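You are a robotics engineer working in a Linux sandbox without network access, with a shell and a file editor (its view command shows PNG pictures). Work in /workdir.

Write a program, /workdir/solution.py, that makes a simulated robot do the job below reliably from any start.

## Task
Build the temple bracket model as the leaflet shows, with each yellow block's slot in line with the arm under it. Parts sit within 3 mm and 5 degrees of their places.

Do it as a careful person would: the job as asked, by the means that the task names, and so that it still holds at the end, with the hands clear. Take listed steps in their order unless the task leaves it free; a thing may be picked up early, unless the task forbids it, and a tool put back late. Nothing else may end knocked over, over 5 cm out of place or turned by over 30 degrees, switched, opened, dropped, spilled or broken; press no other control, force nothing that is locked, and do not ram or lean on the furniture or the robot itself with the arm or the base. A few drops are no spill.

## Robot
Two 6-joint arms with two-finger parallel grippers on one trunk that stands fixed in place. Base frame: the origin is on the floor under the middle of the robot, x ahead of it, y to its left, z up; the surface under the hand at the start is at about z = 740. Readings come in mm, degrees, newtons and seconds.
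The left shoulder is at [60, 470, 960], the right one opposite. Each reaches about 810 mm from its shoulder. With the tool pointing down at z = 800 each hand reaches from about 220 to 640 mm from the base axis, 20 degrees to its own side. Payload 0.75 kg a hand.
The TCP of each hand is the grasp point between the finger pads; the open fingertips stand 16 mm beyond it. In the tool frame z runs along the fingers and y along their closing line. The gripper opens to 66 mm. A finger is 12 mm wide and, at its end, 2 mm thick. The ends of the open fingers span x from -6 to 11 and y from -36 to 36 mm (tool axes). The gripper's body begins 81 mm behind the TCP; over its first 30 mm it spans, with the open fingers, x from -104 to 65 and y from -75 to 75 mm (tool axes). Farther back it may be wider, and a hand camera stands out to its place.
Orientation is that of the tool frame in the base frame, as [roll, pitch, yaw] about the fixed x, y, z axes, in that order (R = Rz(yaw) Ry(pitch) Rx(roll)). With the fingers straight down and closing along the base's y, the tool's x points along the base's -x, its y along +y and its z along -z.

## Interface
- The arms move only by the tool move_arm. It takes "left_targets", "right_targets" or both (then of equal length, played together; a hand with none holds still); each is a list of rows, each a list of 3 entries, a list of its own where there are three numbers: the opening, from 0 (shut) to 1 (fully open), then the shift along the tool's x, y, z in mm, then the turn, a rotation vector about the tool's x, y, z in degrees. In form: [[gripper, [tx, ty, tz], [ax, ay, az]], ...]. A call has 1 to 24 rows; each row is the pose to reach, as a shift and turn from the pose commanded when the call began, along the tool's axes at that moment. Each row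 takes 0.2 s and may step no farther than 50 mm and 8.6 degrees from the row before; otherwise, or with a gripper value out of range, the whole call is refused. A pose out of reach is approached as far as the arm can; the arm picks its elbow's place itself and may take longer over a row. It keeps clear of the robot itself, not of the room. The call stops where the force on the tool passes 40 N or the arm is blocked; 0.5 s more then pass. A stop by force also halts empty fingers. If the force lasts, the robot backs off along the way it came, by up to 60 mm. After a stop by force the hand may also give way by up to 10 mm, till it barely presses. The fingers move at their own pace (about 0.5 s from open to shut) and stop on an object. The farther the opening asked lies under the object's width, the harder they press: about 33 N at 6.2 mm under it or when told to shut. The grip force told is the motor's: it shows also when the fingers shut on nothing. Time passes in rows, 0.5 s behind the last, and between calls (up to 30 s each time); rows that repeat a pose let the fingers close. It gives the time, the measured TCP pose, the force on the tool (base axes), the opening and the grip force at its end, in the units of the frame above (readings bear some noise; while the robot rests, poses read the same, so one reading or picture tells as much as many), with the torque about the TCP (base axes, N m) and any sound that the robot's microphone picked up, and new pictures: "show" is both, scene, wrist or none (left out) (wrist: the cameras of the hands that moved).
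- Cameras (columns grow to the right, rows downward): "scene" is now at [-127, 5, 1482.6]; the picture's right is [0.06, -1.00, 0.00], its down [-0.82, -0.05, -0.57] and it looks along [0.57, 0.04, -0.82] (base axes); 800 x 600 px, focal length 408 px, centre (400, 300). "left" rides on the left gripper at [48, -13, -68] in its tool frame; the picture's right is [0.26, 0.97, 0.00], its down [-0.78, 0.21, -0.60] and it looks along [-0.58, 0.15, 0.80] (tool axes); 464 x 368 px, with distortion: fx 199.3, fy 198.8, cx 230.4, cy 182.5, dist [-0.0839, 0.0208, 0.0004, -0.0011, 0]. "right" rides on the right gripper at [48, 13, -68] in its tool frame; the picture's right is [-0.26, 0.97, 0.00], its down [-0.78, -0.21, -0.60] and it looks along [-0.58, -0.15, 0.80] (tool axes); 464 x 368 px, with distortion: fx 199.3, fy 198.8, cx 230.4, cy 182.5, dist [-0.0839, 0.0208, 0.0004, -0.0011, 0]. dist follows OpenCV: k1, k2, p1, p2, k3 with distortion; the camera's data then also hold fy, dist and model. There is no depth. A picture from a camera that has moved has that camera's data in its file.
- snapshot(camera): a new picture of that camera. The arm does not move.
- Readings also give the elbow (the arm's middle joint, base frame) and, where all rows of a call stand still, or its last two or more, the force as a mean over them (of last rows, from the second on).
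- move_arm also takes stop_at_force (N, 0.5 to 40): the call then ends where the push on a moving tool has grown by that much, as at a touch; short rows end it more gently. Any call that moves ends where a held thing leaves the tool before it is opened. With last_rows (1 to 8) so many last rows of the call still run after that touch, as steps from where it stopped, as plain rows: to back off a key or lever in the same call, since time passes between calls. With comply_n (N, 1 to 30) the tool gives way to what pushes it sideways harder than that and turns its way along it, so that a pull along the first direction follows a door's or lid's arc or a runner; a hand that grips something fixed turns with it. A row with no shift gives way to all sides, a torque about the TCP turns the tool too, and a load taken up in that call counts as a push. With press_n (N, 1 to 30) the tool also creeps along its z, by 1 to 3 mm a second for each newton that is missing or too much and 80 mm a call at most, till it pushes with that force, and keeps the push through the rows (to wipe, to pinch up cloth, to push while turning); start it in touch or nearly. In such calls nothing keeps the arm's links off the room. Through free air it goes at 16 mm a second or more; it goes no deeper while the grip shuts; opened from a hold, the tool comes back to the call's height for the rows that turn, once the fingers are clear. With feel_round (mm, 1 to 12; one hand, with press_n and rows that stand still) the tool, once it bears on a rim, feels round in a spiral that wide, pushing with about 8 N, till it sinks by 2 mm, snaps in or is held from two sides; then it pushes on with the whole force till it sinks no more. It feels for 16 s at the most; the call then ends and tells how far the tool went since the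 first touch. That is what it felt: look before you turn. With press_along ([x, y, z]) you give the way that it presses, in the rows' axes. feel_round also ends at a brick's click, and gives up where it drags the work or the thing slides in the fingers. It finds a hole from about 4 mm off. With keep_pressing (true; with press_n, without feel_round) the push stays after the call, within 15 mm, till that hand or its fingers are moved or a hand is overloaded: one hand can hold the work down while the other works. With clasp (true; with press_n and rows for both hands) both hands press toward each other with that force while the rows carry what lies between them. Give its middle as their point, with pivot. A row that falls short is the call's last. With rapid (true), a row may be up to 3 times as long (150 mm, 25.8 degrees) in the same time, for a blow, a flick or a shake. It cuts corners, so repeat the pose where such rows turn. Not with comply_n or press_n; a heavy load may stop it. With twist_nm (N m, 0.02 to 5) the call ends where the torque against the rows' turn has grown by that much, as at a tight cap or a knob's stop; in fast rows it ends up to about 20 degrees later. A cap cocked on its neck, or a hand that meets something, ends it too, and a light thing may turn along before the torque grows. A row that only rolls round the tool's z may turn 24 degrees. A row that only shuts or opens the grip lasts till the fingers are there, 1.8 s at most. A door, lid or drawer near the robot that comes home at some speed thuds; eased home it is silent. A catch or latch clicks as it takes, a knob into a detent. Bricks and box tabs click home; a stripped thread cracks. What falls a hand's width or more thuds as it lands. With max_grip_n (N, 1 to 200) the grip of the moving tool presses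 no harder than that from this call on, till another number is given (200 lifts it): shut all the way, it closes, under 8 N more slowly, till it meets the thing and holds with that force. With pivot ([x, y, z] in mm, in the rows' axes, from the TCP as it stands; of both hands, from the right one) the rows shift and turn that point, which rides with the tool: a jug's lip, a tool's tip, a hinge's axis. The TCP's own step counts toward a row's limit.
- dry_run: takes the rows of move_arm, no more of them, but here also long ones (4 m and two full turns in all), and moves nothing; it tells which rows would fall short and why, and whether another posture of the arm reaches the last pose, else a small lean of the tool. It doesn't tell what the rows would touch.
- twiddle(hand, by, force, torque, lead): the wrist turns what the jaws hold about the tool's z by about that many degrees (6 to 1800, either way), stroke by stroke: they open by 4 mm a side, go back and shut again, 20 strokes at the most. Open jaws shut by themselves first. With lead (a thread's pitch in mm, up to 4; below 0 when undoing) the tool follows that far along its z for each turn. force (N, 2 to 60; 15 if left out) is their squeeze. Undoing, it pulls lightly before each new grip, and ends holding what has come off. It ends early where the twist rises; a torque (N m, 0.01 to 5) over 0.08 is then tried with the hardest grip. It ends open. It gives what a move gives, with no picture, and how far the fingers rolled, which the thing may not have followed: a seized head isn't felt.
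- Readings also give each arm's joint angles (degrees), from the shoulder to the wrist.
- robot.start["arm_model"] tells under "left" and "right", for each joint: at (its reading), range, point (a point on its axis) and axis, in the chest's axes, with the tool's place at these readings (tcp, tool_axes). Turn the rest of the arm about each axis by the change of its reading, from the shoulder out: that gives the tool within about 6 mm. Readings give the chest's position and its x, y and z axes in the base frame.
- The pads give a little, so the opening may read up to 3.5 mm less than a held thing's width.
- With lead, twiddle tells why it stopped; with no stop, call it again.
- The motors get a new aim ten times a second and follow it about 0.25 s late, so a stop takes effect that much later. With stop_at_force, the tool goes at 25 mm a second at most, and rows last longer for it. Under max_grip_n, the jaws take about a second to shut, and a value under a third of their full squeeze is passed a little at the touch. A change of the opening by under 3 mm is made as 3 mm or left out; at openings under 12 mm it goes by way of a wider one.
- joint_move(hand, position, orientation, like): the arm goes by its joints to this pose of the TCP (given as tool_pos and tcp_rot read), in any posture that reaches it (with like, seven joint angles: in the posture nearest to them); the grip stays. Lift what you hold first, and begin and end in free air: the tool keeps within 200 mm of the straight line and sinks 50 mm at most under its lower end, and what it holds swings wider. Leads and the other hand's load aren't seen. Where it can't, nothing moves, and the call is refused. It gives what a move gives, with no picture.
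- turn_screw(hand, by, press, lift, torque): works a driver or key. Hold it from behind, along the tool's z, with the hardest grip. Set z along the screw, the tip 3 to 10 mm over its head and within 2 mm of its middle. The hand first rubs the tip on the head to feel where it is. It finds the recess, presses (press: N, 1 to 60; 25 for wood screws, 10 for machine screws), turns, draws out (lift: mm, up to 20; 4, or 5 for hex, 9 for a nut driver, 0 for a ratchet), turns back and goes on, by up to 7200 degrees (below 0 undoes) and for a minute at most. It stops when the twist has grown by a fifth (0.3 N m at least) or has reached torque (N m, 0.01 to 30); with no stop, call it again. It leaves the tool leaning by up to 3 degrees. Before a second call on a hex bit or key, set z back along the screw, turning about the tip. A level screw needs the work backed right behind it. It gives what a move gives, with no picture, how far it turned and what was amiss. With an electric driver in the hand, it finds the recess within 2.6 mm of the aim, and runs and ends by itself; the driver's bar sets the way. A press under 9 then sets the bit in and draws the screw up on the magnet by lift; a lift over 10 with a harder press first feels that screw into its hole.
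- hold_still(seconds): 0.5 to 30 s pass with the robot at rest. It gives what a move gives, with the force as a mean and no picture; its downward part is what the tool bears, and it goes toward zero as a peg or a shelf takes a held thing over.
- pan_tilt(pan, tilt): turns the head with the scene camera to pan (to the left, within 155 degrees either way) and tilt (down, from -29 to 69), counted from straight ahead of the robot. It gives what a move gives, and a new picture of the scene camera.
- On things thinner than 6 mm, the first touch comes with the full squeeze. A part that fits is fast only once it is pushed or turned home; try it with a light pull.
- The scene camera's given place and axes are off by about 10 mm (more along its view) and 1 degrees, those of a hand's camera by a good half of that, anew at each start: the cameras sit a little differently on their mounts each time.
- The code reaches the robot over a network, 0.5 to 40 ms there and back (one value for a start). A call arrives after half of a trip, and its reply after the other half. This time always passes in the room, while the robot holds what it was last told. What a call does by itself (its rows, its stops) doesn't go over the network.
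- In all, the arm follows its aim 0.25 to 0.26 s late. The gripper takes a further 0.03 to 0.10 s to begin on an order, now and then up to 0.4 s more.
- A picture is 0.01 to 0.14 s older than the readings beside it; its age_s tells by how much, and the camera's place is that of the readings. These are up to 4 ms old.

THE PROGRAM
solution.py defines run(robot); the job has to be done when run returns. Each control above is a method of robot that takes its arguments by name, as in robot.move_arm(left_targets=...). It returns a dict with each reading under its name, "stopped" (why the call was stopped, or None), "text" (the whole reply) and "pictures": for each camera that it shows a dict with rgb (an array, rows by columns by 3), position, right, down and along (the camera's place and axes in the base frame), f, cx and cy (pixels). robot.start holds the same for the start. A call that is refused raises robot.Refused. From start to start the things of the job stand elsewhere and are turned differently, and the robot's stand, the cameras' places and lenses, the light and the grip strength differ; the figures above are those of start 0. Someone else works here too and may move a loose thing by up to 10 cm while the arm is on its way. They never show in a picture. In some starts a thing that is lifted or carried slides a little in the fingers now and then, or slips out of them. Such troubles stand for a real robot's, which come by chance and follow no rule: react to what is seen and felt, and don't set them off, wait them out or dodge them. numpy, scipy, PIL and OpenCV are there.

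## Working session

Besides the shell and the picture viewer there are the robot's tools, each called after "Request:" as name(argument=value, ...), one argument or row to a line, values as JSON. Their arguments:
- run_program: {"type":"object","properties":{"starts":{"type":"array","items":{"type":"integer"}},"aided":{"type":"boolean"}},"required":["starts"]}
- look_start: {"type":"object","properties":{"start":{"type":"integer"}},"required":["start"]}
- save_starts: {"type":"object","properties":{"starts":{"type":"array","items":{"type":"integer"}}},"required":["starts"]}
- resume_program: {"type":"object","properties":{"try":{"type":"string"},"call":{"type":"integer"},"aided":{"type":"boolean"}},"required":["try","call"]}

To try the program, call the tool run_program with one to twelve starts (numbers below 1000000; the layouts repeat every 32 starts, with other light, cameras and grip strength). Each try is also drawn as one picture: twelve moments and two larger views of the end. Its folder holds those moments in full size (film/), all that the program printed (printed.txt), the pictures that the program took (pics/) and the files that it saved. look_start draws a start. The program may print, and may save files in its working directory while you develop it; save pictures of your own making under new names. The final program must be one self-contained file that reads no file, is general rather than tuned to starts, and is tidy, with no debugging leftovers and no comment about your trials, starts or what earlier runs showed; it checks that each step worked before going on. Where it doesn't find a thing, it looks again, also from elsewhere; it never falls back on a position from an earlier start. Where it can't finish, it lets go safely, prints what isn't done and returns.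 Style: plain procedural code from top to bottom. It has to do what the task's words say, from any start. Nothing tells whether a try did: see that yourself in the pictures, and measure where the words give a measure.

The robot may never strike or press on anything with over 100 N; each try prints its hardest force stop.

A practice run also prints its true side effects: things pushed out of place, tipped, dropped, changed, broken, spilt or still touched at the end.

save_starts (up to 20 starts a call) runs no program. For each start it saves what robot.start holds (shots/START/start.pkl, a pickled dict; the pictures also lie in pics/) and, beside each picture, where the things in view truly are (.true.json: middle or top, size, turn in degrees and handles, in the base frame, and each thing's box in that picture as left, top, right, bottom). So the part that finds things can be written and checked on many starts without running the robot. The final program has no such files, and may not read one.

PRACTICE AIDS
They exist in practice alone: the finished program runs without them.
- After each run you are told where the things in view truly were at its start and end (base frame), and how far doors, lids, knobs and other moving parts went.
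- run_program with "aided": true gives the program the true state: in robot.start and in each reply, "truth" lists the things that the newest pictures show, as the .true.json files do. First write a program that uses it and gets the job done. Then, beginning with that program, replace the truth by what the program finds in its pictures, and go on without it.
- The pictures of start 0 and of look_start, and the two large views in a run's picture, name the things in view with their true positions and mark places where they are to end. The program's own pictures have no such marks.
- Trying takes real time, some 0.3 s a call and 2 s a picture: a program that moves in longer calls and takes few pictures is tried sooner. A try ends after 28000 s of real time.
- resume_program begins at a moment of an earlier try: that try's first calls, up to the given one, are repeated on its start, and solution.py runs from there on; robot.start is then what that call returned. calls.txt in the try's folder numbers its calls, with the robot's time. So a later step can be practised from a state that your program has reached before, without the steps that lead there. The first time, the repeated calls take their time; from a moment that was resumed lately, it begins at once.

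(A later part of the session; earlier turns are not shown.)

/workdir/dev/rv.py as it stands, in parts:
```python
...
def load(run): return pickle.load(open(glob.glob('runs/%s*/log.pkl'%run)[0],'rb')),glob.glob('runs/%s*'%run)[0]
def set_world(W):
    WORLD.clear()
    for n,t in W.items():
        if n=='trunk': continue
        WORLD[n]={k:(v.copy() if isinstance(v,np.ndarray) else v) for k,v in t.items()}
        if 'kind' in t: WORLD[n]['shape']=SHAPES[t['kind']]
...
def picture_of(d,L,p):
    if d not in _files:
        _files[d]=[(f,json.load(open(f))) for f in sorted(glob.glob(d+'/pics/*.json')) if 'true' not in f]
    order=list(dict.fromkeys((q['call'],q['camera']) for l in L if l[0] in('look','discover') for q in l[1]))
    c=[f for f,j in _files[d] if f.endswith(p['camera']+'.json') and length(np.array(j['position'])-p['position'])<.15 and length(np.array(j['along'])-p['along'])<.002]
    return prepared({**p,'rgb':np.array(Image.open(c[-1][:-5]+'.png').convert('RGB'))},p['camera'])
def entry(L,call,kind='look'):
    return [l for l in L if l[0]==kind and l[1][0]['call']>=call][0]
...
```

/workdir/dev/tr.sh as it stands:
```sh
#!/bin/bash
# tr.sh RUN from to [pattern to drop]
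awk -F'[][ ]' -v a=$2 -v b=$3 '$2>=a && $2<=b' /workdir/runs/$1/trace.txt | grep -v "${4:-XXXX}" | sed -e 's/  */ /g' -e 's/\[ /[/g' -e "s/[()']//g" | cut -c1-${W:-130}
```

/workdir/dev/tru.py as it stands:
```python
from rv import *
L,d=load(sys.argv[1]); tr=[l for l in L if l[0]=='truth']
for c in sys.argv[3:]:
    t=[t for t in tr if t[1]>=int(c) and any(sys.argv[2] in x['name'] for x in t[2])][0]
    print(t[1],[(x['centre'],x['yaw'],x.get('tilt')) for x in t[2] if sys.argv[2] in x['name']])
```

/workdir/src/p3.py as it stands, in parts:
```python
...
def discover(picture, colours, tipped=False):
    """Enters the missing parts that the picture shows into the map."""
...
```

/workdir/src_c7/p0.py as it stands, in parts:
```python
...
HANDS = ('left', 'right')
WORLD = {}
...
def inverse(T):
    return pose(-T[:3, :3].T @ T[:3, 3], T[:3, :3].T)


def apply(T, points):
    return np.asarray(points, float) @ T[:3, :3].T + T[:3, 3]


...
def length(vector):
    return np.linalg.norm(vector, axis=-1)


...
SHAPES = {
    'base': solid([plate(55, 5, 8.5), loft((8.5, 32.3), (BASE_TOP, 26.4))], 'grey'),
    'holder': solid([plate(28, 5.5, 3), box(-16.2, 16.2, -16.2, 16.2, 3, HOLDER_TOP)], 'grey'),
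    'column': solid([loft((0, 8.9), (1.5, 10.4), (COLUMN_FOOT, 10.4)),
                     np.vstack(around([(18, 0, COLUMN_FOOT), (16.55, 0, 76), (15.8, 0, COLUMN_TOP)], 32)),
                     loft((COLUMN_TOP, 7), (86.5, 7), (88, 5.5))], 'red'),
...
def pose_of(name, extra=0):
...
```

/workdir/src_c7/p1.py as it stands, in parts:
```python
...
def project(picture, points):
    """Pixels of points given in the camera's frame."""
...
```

View /workdir/pics/a.png

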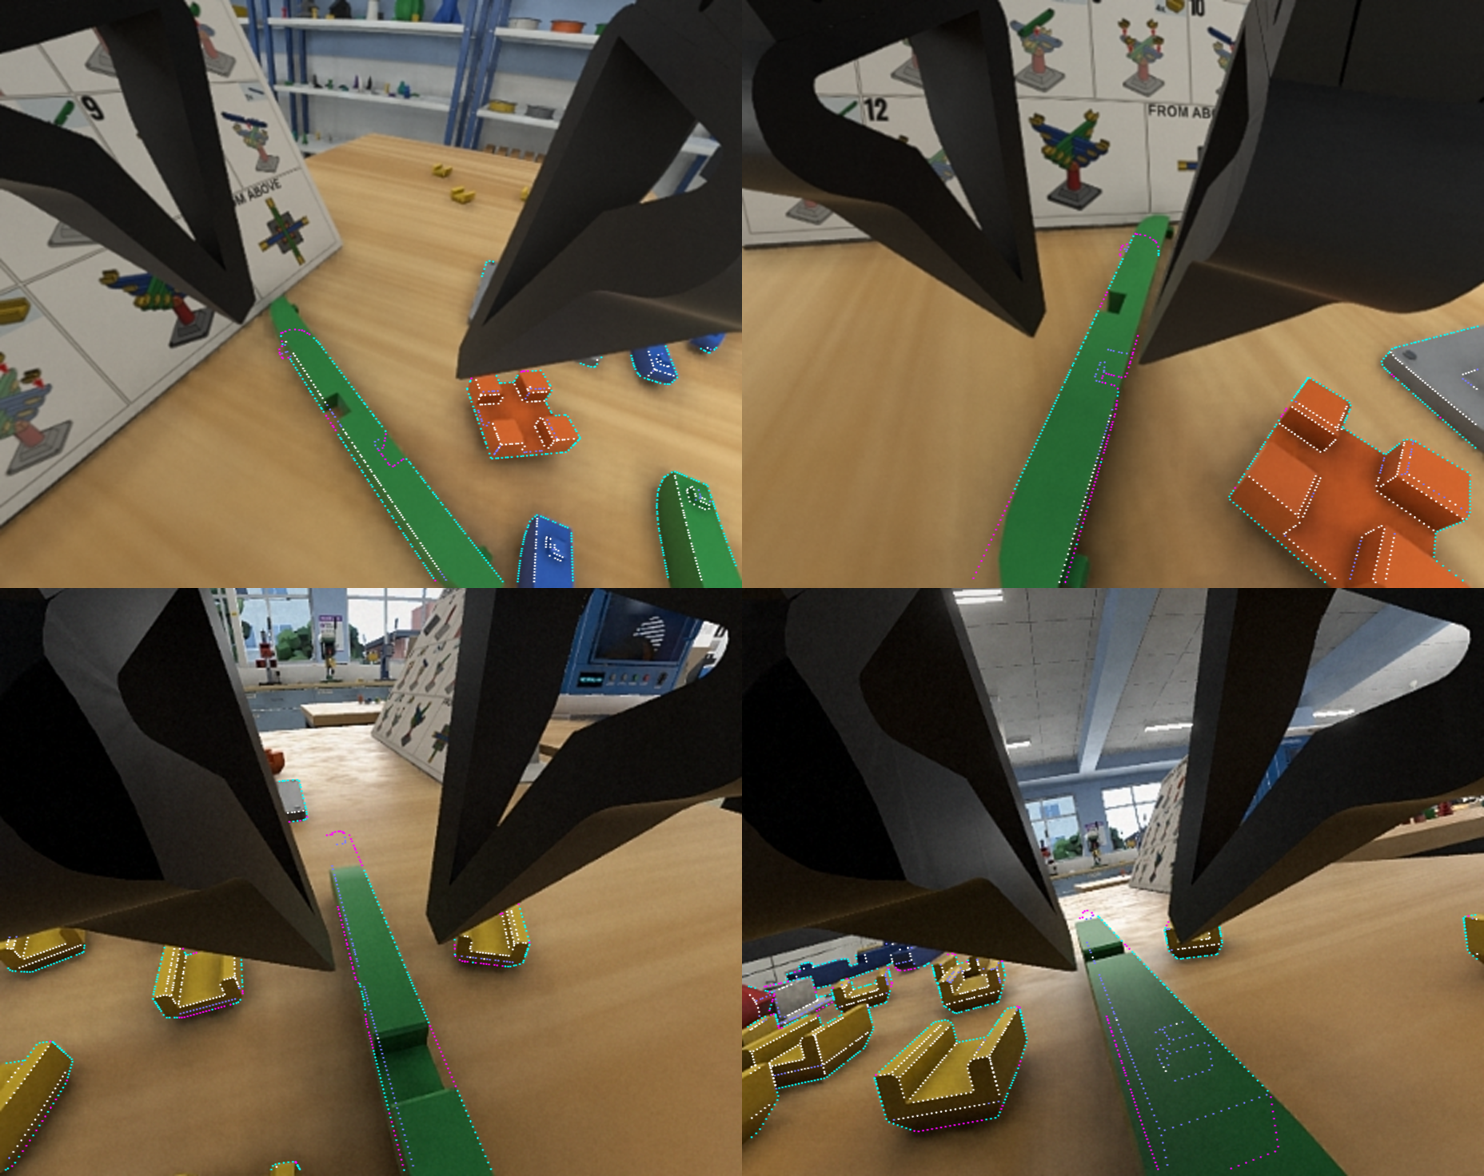

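```bash
cd /workdir && cat > dev/t1.py <<'EOF'
from rv import *
L,d=load('028_start0'); l=entry(L,530,'discover'); set_world(l[2]); p=picture_of(d,L,l[1][0])
M=WORLD['left']['mount']; print(M, pose_of('left'))
for q in [(0,0,130),(0,0,16),(0,33,16),(0,33,-30),(60,0,130),(100,0,130),(-60,0,130),(60,120,130),(60,-120,130),(120,0,130),(-120,0,130)]:
    print(q, project(p,apply(inverse(M),q)))
EOF
python3 dev/t1.py
```

```text
[[  0.26  -0.77  -0.58  46.44]
 [  0.97   0.21   0.16 -19.83]
 [ -0.    -0.6    0.8  -67.24]
 [  0.     0.     0.     1.  ]] [[ -0.17   0.98   0.05 609.21]
 [  0.95   0.18  -0.25 304.45]
 [ -0.25   0.    -0.97 877.93]
 [  0.     0.     0.     1.  ]]
(0, 0, 130) [237.69  99.84]
(0, 0, 16) [244.96 161.22]
(0, 33, 16) [305.68 175.66]
(0, 33, -30) [345.21 253.74]
(60, 0, 130) [258.24  27.22]
(100, 0, 130) [276.7  -38.18]
(-60, 0, 130) [222.75 153.14]
(60, 120, 130) [380.72  73.45]
(60, -120, 130) [102.31 -22.15]
(120, 0, 130) [288.95 -82.68]
(-120, 0, 130) [211.76 192.77]
```

```bash
cd /workdir && W=150 dev/tr.sh 028_start50 420 500 "nudge\|glide\|free_hands\|check_model\|SETBACK in build\|travel\|find_parts\|pick $" | head -32; python3 dev/tru.py 028_start50 "bearing" 440 | cut -c1-400
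```

```text
[421 751] DROPPED at [433.3 -19.9 838. ]
[426 761] discover scene []
[429 768] look r, [0.5 0.4 -2.5 0.4 0.3 0.1] 0.1s k9:9/0.71
[429 768] discover right [k7, [431.1 -49.1 -104.8]]
[429 768] plan block 7 [431.1 -49.1 -104.8] up [0. 0.9 0.5] right tcp [0. 6.7 21. ] z [0. -0.5 -0.9] [put_away, ] 0.3s
[433 778] look r, [-0.2 -0.7 -0.8 -0.1 0. -0.2] 0.4s lB1:12/0.62 column1:24/0.03 k7:43/0.48
[433 778] SETBACK in pick the block 7 is not where it was
[436 786] discover scene []
[439 794] look r, [-1.1 0. 0.4 0.4 0.1 0.1] 0.1s 
[439 794] discover right [k7, [431.9 -47.8 -104.2]]
[439 794] plan block 7 [431.9 -47.8 -104.2] up [-0. 0.9 0.5] left tcp [0. 6.7 21. ] z [0. -0.5 -0.9] [put_away, ] 0.3s
[445 810] look l, [8.1 -7.9 1.1 0.6 0. -0.2] 0.8s column1:60/0.50 k7:43/0.49
[445 810] SETBACK in pick the block 7 is not where it was
[449 820] discover scene []
[452 827] look r, [0.5 0.2 0.4 0.2 -0. 0. ] 0.1s k9:9/0.72
[452 827] discover right [k7, [431.5 -48.6 -102.9]]
[452 827] plan block 7 [431.5 -48.6 -102.9] up [0. 0.9 0.5] left tcp [0. 8.7 20.1] z [0. -0.3 -1. ] [put_away, ] 0.3s
[457 842] look l, [4.4 -5.7 -2.4 -0.1 0.4 0.5] 0.4s base:138/0.49 k2:9/0.72 k7:61/0.44
[457 842] SETBACK in pick the block 7 is not where it was
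[460 850] discover scene []
[463 857] look r, [1. 0.4 0.2 0.2 -0. 0.1] 0.1s 
[463 857] discover right [k7, [431.1 -48.5 -104.4]]
[463 857] plan block 7 [431.1 -48.5 -104.4] up [0. 0.9 0.5] right tcp [0. 6.7 21. ] z [0. -0.5 -0.9] [put_away, ] 0.3s
[467 867] look r, [2.3 0.5 -0.6 -0.1 0. -0.1] 0.4s column1:17/0.16 k4:9/0.74 k7:56/0.50
[467 867] SETBACK in pick the block 7 is not where it was
[470 875] discover scene []
[473 883] look r, [3.4 -0.2 1.9 0.1 -0. -0.1] 0.1s 
[473 883] discover right [k7, [423.1 -44.3 62.3]]
[473 883] plan block 7 [423.1 -44.3 62.3] up [-0. 0. 1.] right tcp [0.7 0. 21.5] z [0.2 0. -1. ] [set_down, [433.5 -69. 740. ]] 0.9s
[476 890] look r, [1.2 -0.6 0. 0.3 0.1 0.1] 0.3s k7:96/0.86
[478 892] look r, [1.6 0.3 0.3 -0.1 -0.1 -0.2] 0.3s base:94/0.63 sB1:10/0.26 k7:85/0.97
[480 893] look r, [1.1 0.3 -0. -0.1 -0.1 0. ] 0.1s base:105/0.57
440 [([416.0, -54.0, 749.0], -118.0, 0), ([368.0, -204.0, 749.0], -91.0, 0), ([402.0, -266.0, 749.0], -80.0, 0), ([388.0, -327.0, 749.0], -97.0, 0), ([504.0, -96.0, 749.0], -104.0, 0), ([483.0, -169.0, 749.0], -84.0, 0), ([589.0, -158.0, 749.0], -97.0, 0), ([478.0, -306.0, 749.0], -63.0, 0)]
```

```bash
cd /workdir && python3 dev/rv.py 028_start50 429d 433 429dn 433n && python3 - <<'EOF'
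import cv2
im=cv2.imread('/workdir/pics/a.png'); h,w=im.shape[:2]; print(h,w)
import numpy as np
T=[im[r*h//2:(r+1)*h//2, c*w//2:(c+1)*w//2][300:560,230:500] for r in (0,1) for c in (0,1)]
cv2.imwrite('/workdir/pics/a.png',cv2.resize(np.hstack(T),None,fx=1.4,fy=1.4,interpolation=cv2.INTER_CUBIC))
EOF
```

```text
1176 1484
```

View /workdir/pics/a.png

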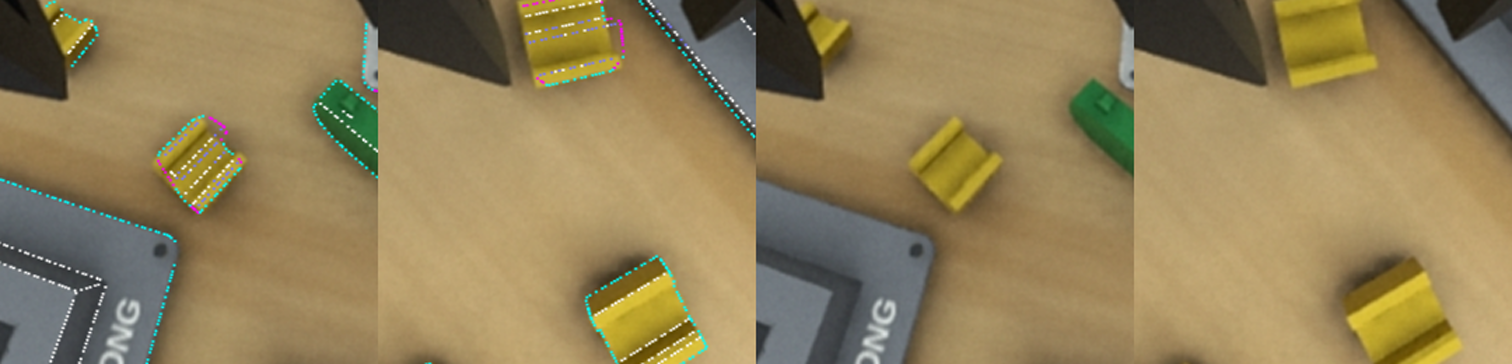

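```bash
cd /workdir && cat > dev/r1.py <<'EOF'
# labelled check of discover() for fallen parts: r1.py RUNS
from rv import *
NAME={'block':'bearing block','capital':'capital block','column':'red column'}
def cases(runs):
    for run in runs:
        L,d=load(run); tr=[l for l in L if l[0]=='truth']
        for l in L:
            if l[0]=='discover' and l[1][0]['camera'] in HANDS and len(l[4])>1 and l[4][1]:
                yield run,l,picture_of(d,L,l[1][0]),[x for t in tr if t[1]==l[1][0]['call'] for x in t[2]]
def truth_for(kind,T,truth):
    col=[x for x in truth if x['name']==NAME.get(kind,kind+' arm')]
    m=apply(T,SHAPES[kind]['middle'])[:2]-pose_of('base')[:2,3]+STAND
    return min([(length(m-x['centre'][:2]),x['tilt'],x['centre'][2],x['yaw']) for x in col]+[(99,-1,0,0)])
def stand():
    b=pose_of('base')[:2,3]; return min(np.array([(520,80),(470,30),(470,-70),(470,-170)]),key=lambda s:length(s-b))
if __name__=='__main__':
    for run,l,p,truth in cases(sys.argv[1:]):
        set_world(l[2]); STAND=stand(); t=time.time(); discover(p,*l[4]); out=[]
        for n in WORLD:
            if n not in l[2]:
                T=pose_of(n); e,tilt,z,yaw=truth_for(WORLD[n]['kind'],T,truth); mt=np.degrees(np.arccos(T[2,2].clip(-1,1)))
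                out.append('%s tilt %.0f/%d z %.0f/%d err %.1f %s'%(n,mt,tilt,apply(T,WORLD[n]['shape']['middle'])[2],z,e,'?' if e>25 else 'ok' if e<4 and abs(mt-tilt)<8 else 'BAD'))
        print(run[4:],p['call'],l[4][0][0],'; '.join(out) or 'NONE','%.1fs'%(time.time()-t))
EOF
python3 dev/r1.py 028_start0 028_start1 028_start2 028_start3 028_start50 > /tmp/r1.txt; grep -c ok /tmp/r1.txt; grep -v " ok" /tmp/r1.txt
```

```text
30
start0 156 blue short blue 1 tilt 0/0 z 753/753 err 4.1 BAD 0.2s
start0 304 yellow block 2 tilt 62/0 z 754/749 err 0.4 BAD 0.8s
start0 372 yellow block 3 tilt 0/-1 z 749/0 err 99.0 ? 0.7s
start0 380 yellow block 3 tilt 0/-1 z 749/0 err 99.0 ? 0.7s
start0 424 blue NONE 0.0s
start0 429 blue NONE 0.0s
start0 431 blue NONE 0.0s
start0 433 blue NONE 0.0s
start0 438 blue NONE 0.0s
start0 443 blue NONE 0.3s
start0 530 green long green 1 tilt 90/90 z 748/748 err 40.2 ? 0.5s
start0 538 green long green 1 tilt 90/90 z 748/748 err 43.2 ? 0.5s
start0 546 green long green 1 tilt 90/90 z 748/748 err 40.5 ? 0.5s
start0 602 green long green 1 tilt 0/180 z 753/753 err 22.2 BAD 0.5s
start0 616 green long green 1 tilt 0/180 z 753/753 err 23.4 BAD 0.5s
start1 51 red column 1 tilt 91/105 z 757/764 err 2.5 BAD 1.2s
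start1 62 red column 1 tilt 91/105 z 757/764 err 2.7 BAD 1.3s
start1 74 red column 1 tilt 91/105 z 757/764 err 2.4 BAD 1.3s
start1 85 red column 1 tilt 91/105 z 757/764 err 2.3 BAD 1.2s
start1 96 red column 1 tilt 91/105 z 757/764 err 1.7 BAD 1.2s
start1 123 red column 1 tilt 91/105 z 757/764 err 1.8 BAD 1.2s
start1 231 green NONE 0.0s
start1 237 green NONE 0.0s
start1 239 green NONE 0.0s
start1 241 green NONE 0.2s
start1 246 green NONE 0.0s
start1 251 green NONE 0.0s
start1 397 blue NONE 0.0s
start1 402 blue NONE 0.0s
start1 404 blue NONE 0.0s
start1 407 blue NONE 0.3s
start1 412 blue NONE 0.0s
start1 417 blue NONE 0.0s
start1 464 green long green 1 tilt 0/0 z 753/753 err 12.5 BAD 0.5s
start2 52 red NONE 1.2s
start2 58 red NONE 0.0s
start2 60 red NONE 0.0s
start2 65 red NONE 0.0s
start2 70 red NONE 0.0s
start2 72 red column 1 tilt 0/0 z 784/789 err 11.7 BAD 1.2s
start2 82 red NONE 1.3s
start2 92 red NONE 1.2s
start2 98 red NONE 0.0s
start2 100 red NONE 0.0s
start2 105 red NONE 0.0s
start2 110 red NONE 0.0s
start2 112 red column 1 tilt 0/0 z 784/789 err 11.6 BAD 1.2s
start2 120 red NONE 1.2s
start2 126 red NONE 0.0s
start2 128 red NONE 0.0s
start2 133 red NONE 0.0s
start2 138 red NONE 0.0s
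start2 140 red column 1 tilt 0/0 z 784/789 err 11.9 BAD 1.2s
start2 147 red NONE 1.2s
start2 153 red NONE 0.0s
start2 155 red NONE 0.0s
start2 160 red NONE 0.0s
start2 165 red NONE 0.0s
start2 167 red NONE 1.2s
start2 190 yellow block 4 tilt 62/-1 z 754/0 err 99.0 ? 0.7s
start2 192 orange capital 1 tilt 180/-1 z 754/0 err 99.0 ? 0.6s
start2 194 red NONE 1.2s
start2 200 red NONE 0.0s
start2 202 red NONE 0.0s
start2 207 red NONE 0.0s
start2 212 red NONE 0.0s
start2 214 red NONE 1.2s
start2 325 green NONE 0.0s
start2 330 green NONE 0.0s
start2 334 green NONE 0.0s
start2 339 green NONE 0.0s
start2 344 green NONE 0.0s
start2 346 green NONE 0.0s
start2 360 green NONE 0.0s
start2 365 green NONE 0.0s
start2 369 green NONE 0.0s
start2 374 green NONE 0.0s
start2 379 green NONE 0.0s
start2 381 green NONE 0.0s
start2 406 green NONE 0.0s
start2 411 green NONE 0.0s
start2 415 green NONE 0.0s
start2 420 green NONE 0.0s
start2 425 green NONE 0.0s
start2 428 green NONE 0.0s
start2 506 yellow block 2 tilt 62/41 z 754/754 err 3.3 BAD 0.8s
start2 512 yellow NONE 0.8s
start2 514 yellow NONE 0.0s
start2 519 yellow NONE 0.6s
start2 524 yellow NONE 0.0s
start2 526 yellow block 2 tilt 180/41 z 749/754 err 6.4 BAD 0.7s
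start2 569 yellow block 1 tilt 180/-1 z 749/0 err 99.0 ? 0.8s
start2 634 blue NONE 0.0s
start2 640 blue NONE 0.0s
start2 645 blue NONE 0.0s
start2 650 blue NONE 0.0s
start2 655 blue NONE 0.0s
start2 657 blue NONE 0.0s
start2 713 green long green 1 tilt 0/0 z 753/753 err 28.2 ? 0.5s
start2 724 green long green 1 tilt 0/0 z 753/753 err 27.0 ? 0.5s
start2 734 green long green 1 tilt 0/0 z 753/753 err 27.4 ? 0.5s
start3 153 orange capital 1 tilt 0/0 z 754/754 err 5.9 BAD 0.6s
start3 177 orange NONE 0.7s
start3 182 orange capital 1 tilt 0/0 z 754/754 err 5.3 BAD 0.6s
start3 256 blue NONE 0.0s
start3 258 blue NONE 0.0s
start3 260 blue NONE 0.3s
start3 265 blue NONE 0.0s
start3 270 blue NONE 0.0s
start3 276 blue NONE 0.2s
start3 281 blue NONE 0.0s
start3 286 blue NONE 0.0s
start3 288 blue NONE 0.0s
start3 332 green NONE 0.0s
start3 337 green NONE 0.0s
start3 340 green NONE 0.0s
start3 342 green NONE 0.0s
start3 347 green NONE 0.0s
start3 352 green NONE 0.0s
start3 472 yellow block 3 tilt 62/0 z 754/749 err 1.4 BAD 0.7s
start3 484 yellow block 3 tilt 62/0 z 754/749 err 0.9 BAD 0.7s
start3 539 blue NONE 0.0s
start3 544 blue NONE 0.0s
start3 547 blue NONE 0.0s
start3 549 blue NONE 0.0s
start3 554 blue NONE 0.0s
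start3 559 blue NONE 0.0s
start3 609 green long green 1 tilt 180/0 z 753/753 err 16.9 BAD 0.5s
start3 681 green long green 1 tilt 180/180 z 753/753 err 4.7 BAD 0.6s
start50 71 red column 1 tilt 91/87 z 757/774 err 5.1 BAD 1.3s
start50 82 red column 1 tilt 91/87 z 757/774 err 4.7 BAD 1.3s
start50 90 red column 1 tilt 91/87 z 757/774 err 6.2 BAD 1.3s
start50 101 red NONE 1.3s
start50 110 red column 1 tilt 91/87 z 757/774 err 5.1 BAD 1.3s
start50 116 red NONE 1.3s
start50 121 red NONE 0.0s
start50 124 red NONE 0.0s
start50 129 red NONE 0.0s
start50 134 red NONE 0.0s
start50 139 red NONE 1.3s
start50 141 red NONE 0.0s
start50 146 red NONE 0.0s
start50 151 red NONE 0.0s
start50 156 red NONE 0.5s
start50 161 red NONE 1.2s
start50 186 red column 1 tilt 91/105 z 757/764 err 1.4 BAD 1.3s
start50 233 blue short blue 1 tilt 90/90 z 748/748 err 5.6 BAD 0.2s
start50 293 green NONE 0.0s
start50 362 yellow block 4 tilt 180/0 z 749/749 err 54.5 ? 0.8s
start50 439 yellow block 7 tilt 62/0 z 754/749 err 1.8 BAD 0.7s
start50 463 yellow block 7 tilt 62/0 z 754/749 err 1.9 BAD 0.7s
start50 473 yellow block 7 tilt 62/0 z 754/749 err 1.9 BAD 0.7s
start50 547 yellow NONE 0.0s
start50 549 blue NONE 0.0s
start50 556 blue NONE 0.0s
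start50 559 blue NONE 0.0s
```

```bash
cd /workdir && W=150 dev/tr.sh 028_start0 415 450 "nudge\|glide\|free_hands\|check_model\|SETBACK in build\|find_parts\|pick $\|look" | head -32; python3 dev/rv.py 028_start0 424d 429d 431d 443d 421d
```

```text
[416 648] DROPPED at [390.3 249.8 856.9]
[417 650] SETBACK in travel the middle blue 1 has slipped out of the fingers
[418 651] travel left, [230. 470. 1010.], [-0.3 -24.5 120.1 -2.4 85.3 -1.6]
[421 657] discover scene []
[421 657] travel left, [407. 231.2 882. ], [-34.1 31.2 86.5 -2.4 63.2 84.7]
[424 663] discover left []
[424 663] travel left, [230. 470. 1010.], [-0.5 -24.4 120.2 -2.2 85.4 -1.9]
[427 669] discover scene []
[427 669] travel left, [405.7 230.5 882. ], [-34.2 31.1 86.8 -2.3 63.2 44.4]
[429 673] discover left []
[429 673] travel left, [571.4 105.2 862.6], [-37.8 55.5 53.5 11.1 44.1 -26.6]
[431 677] discover left []
[431 677] travel left, [556.7 234.6 875.6], [-23.3 46. 64.2 -7.1 56.4 17.4]
[433 680] discover left []
[433 680] travel left, [230. 470. 1010.], [-0.2 -25. 120.6 -2.4 85.1 -1.7]
[435 685] travel right, [532.7 -88.8 862.6], [37.6 49.2 64.6 4.4 36.1 -2.8]
[438 691] discover right []
[438 691] travel right, [230. -470. 1010.], [-1.5 -24.8 120.2 2.6 84.7 -0.9]
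[440 697] travel left, [422.5 83. 880. ], [-46.1 52. 51.2 -2.3 77.9 32.4]
[443 702] discover left []
[443 702] travel left, [230. 470. 1010.], [-0.1 -24.4 120.1 -2.4 85.6 -1.5]
[446 709] discover scene []
[446 709] travel left, [405.6 234.1 882. ], [-33.7 30.7 87.3 -2.3 63. 4.8]
[448 713] discover left [mB1, [396.8 231.7 71.4]]
[448 713] plan middle blue 1 [396.8 231.7 71.4] up [-0. 1. 0.] left tcp [-28.3 12. 10. ] z [-0. -1. 0.] [hand_over, [310. 0. 960.], put_away, ] 3.7s
[448 713] travel left, [408.2 203.9 803. ], [-36.8 42.1 85.8 -2.2 53.2 48.9]
```

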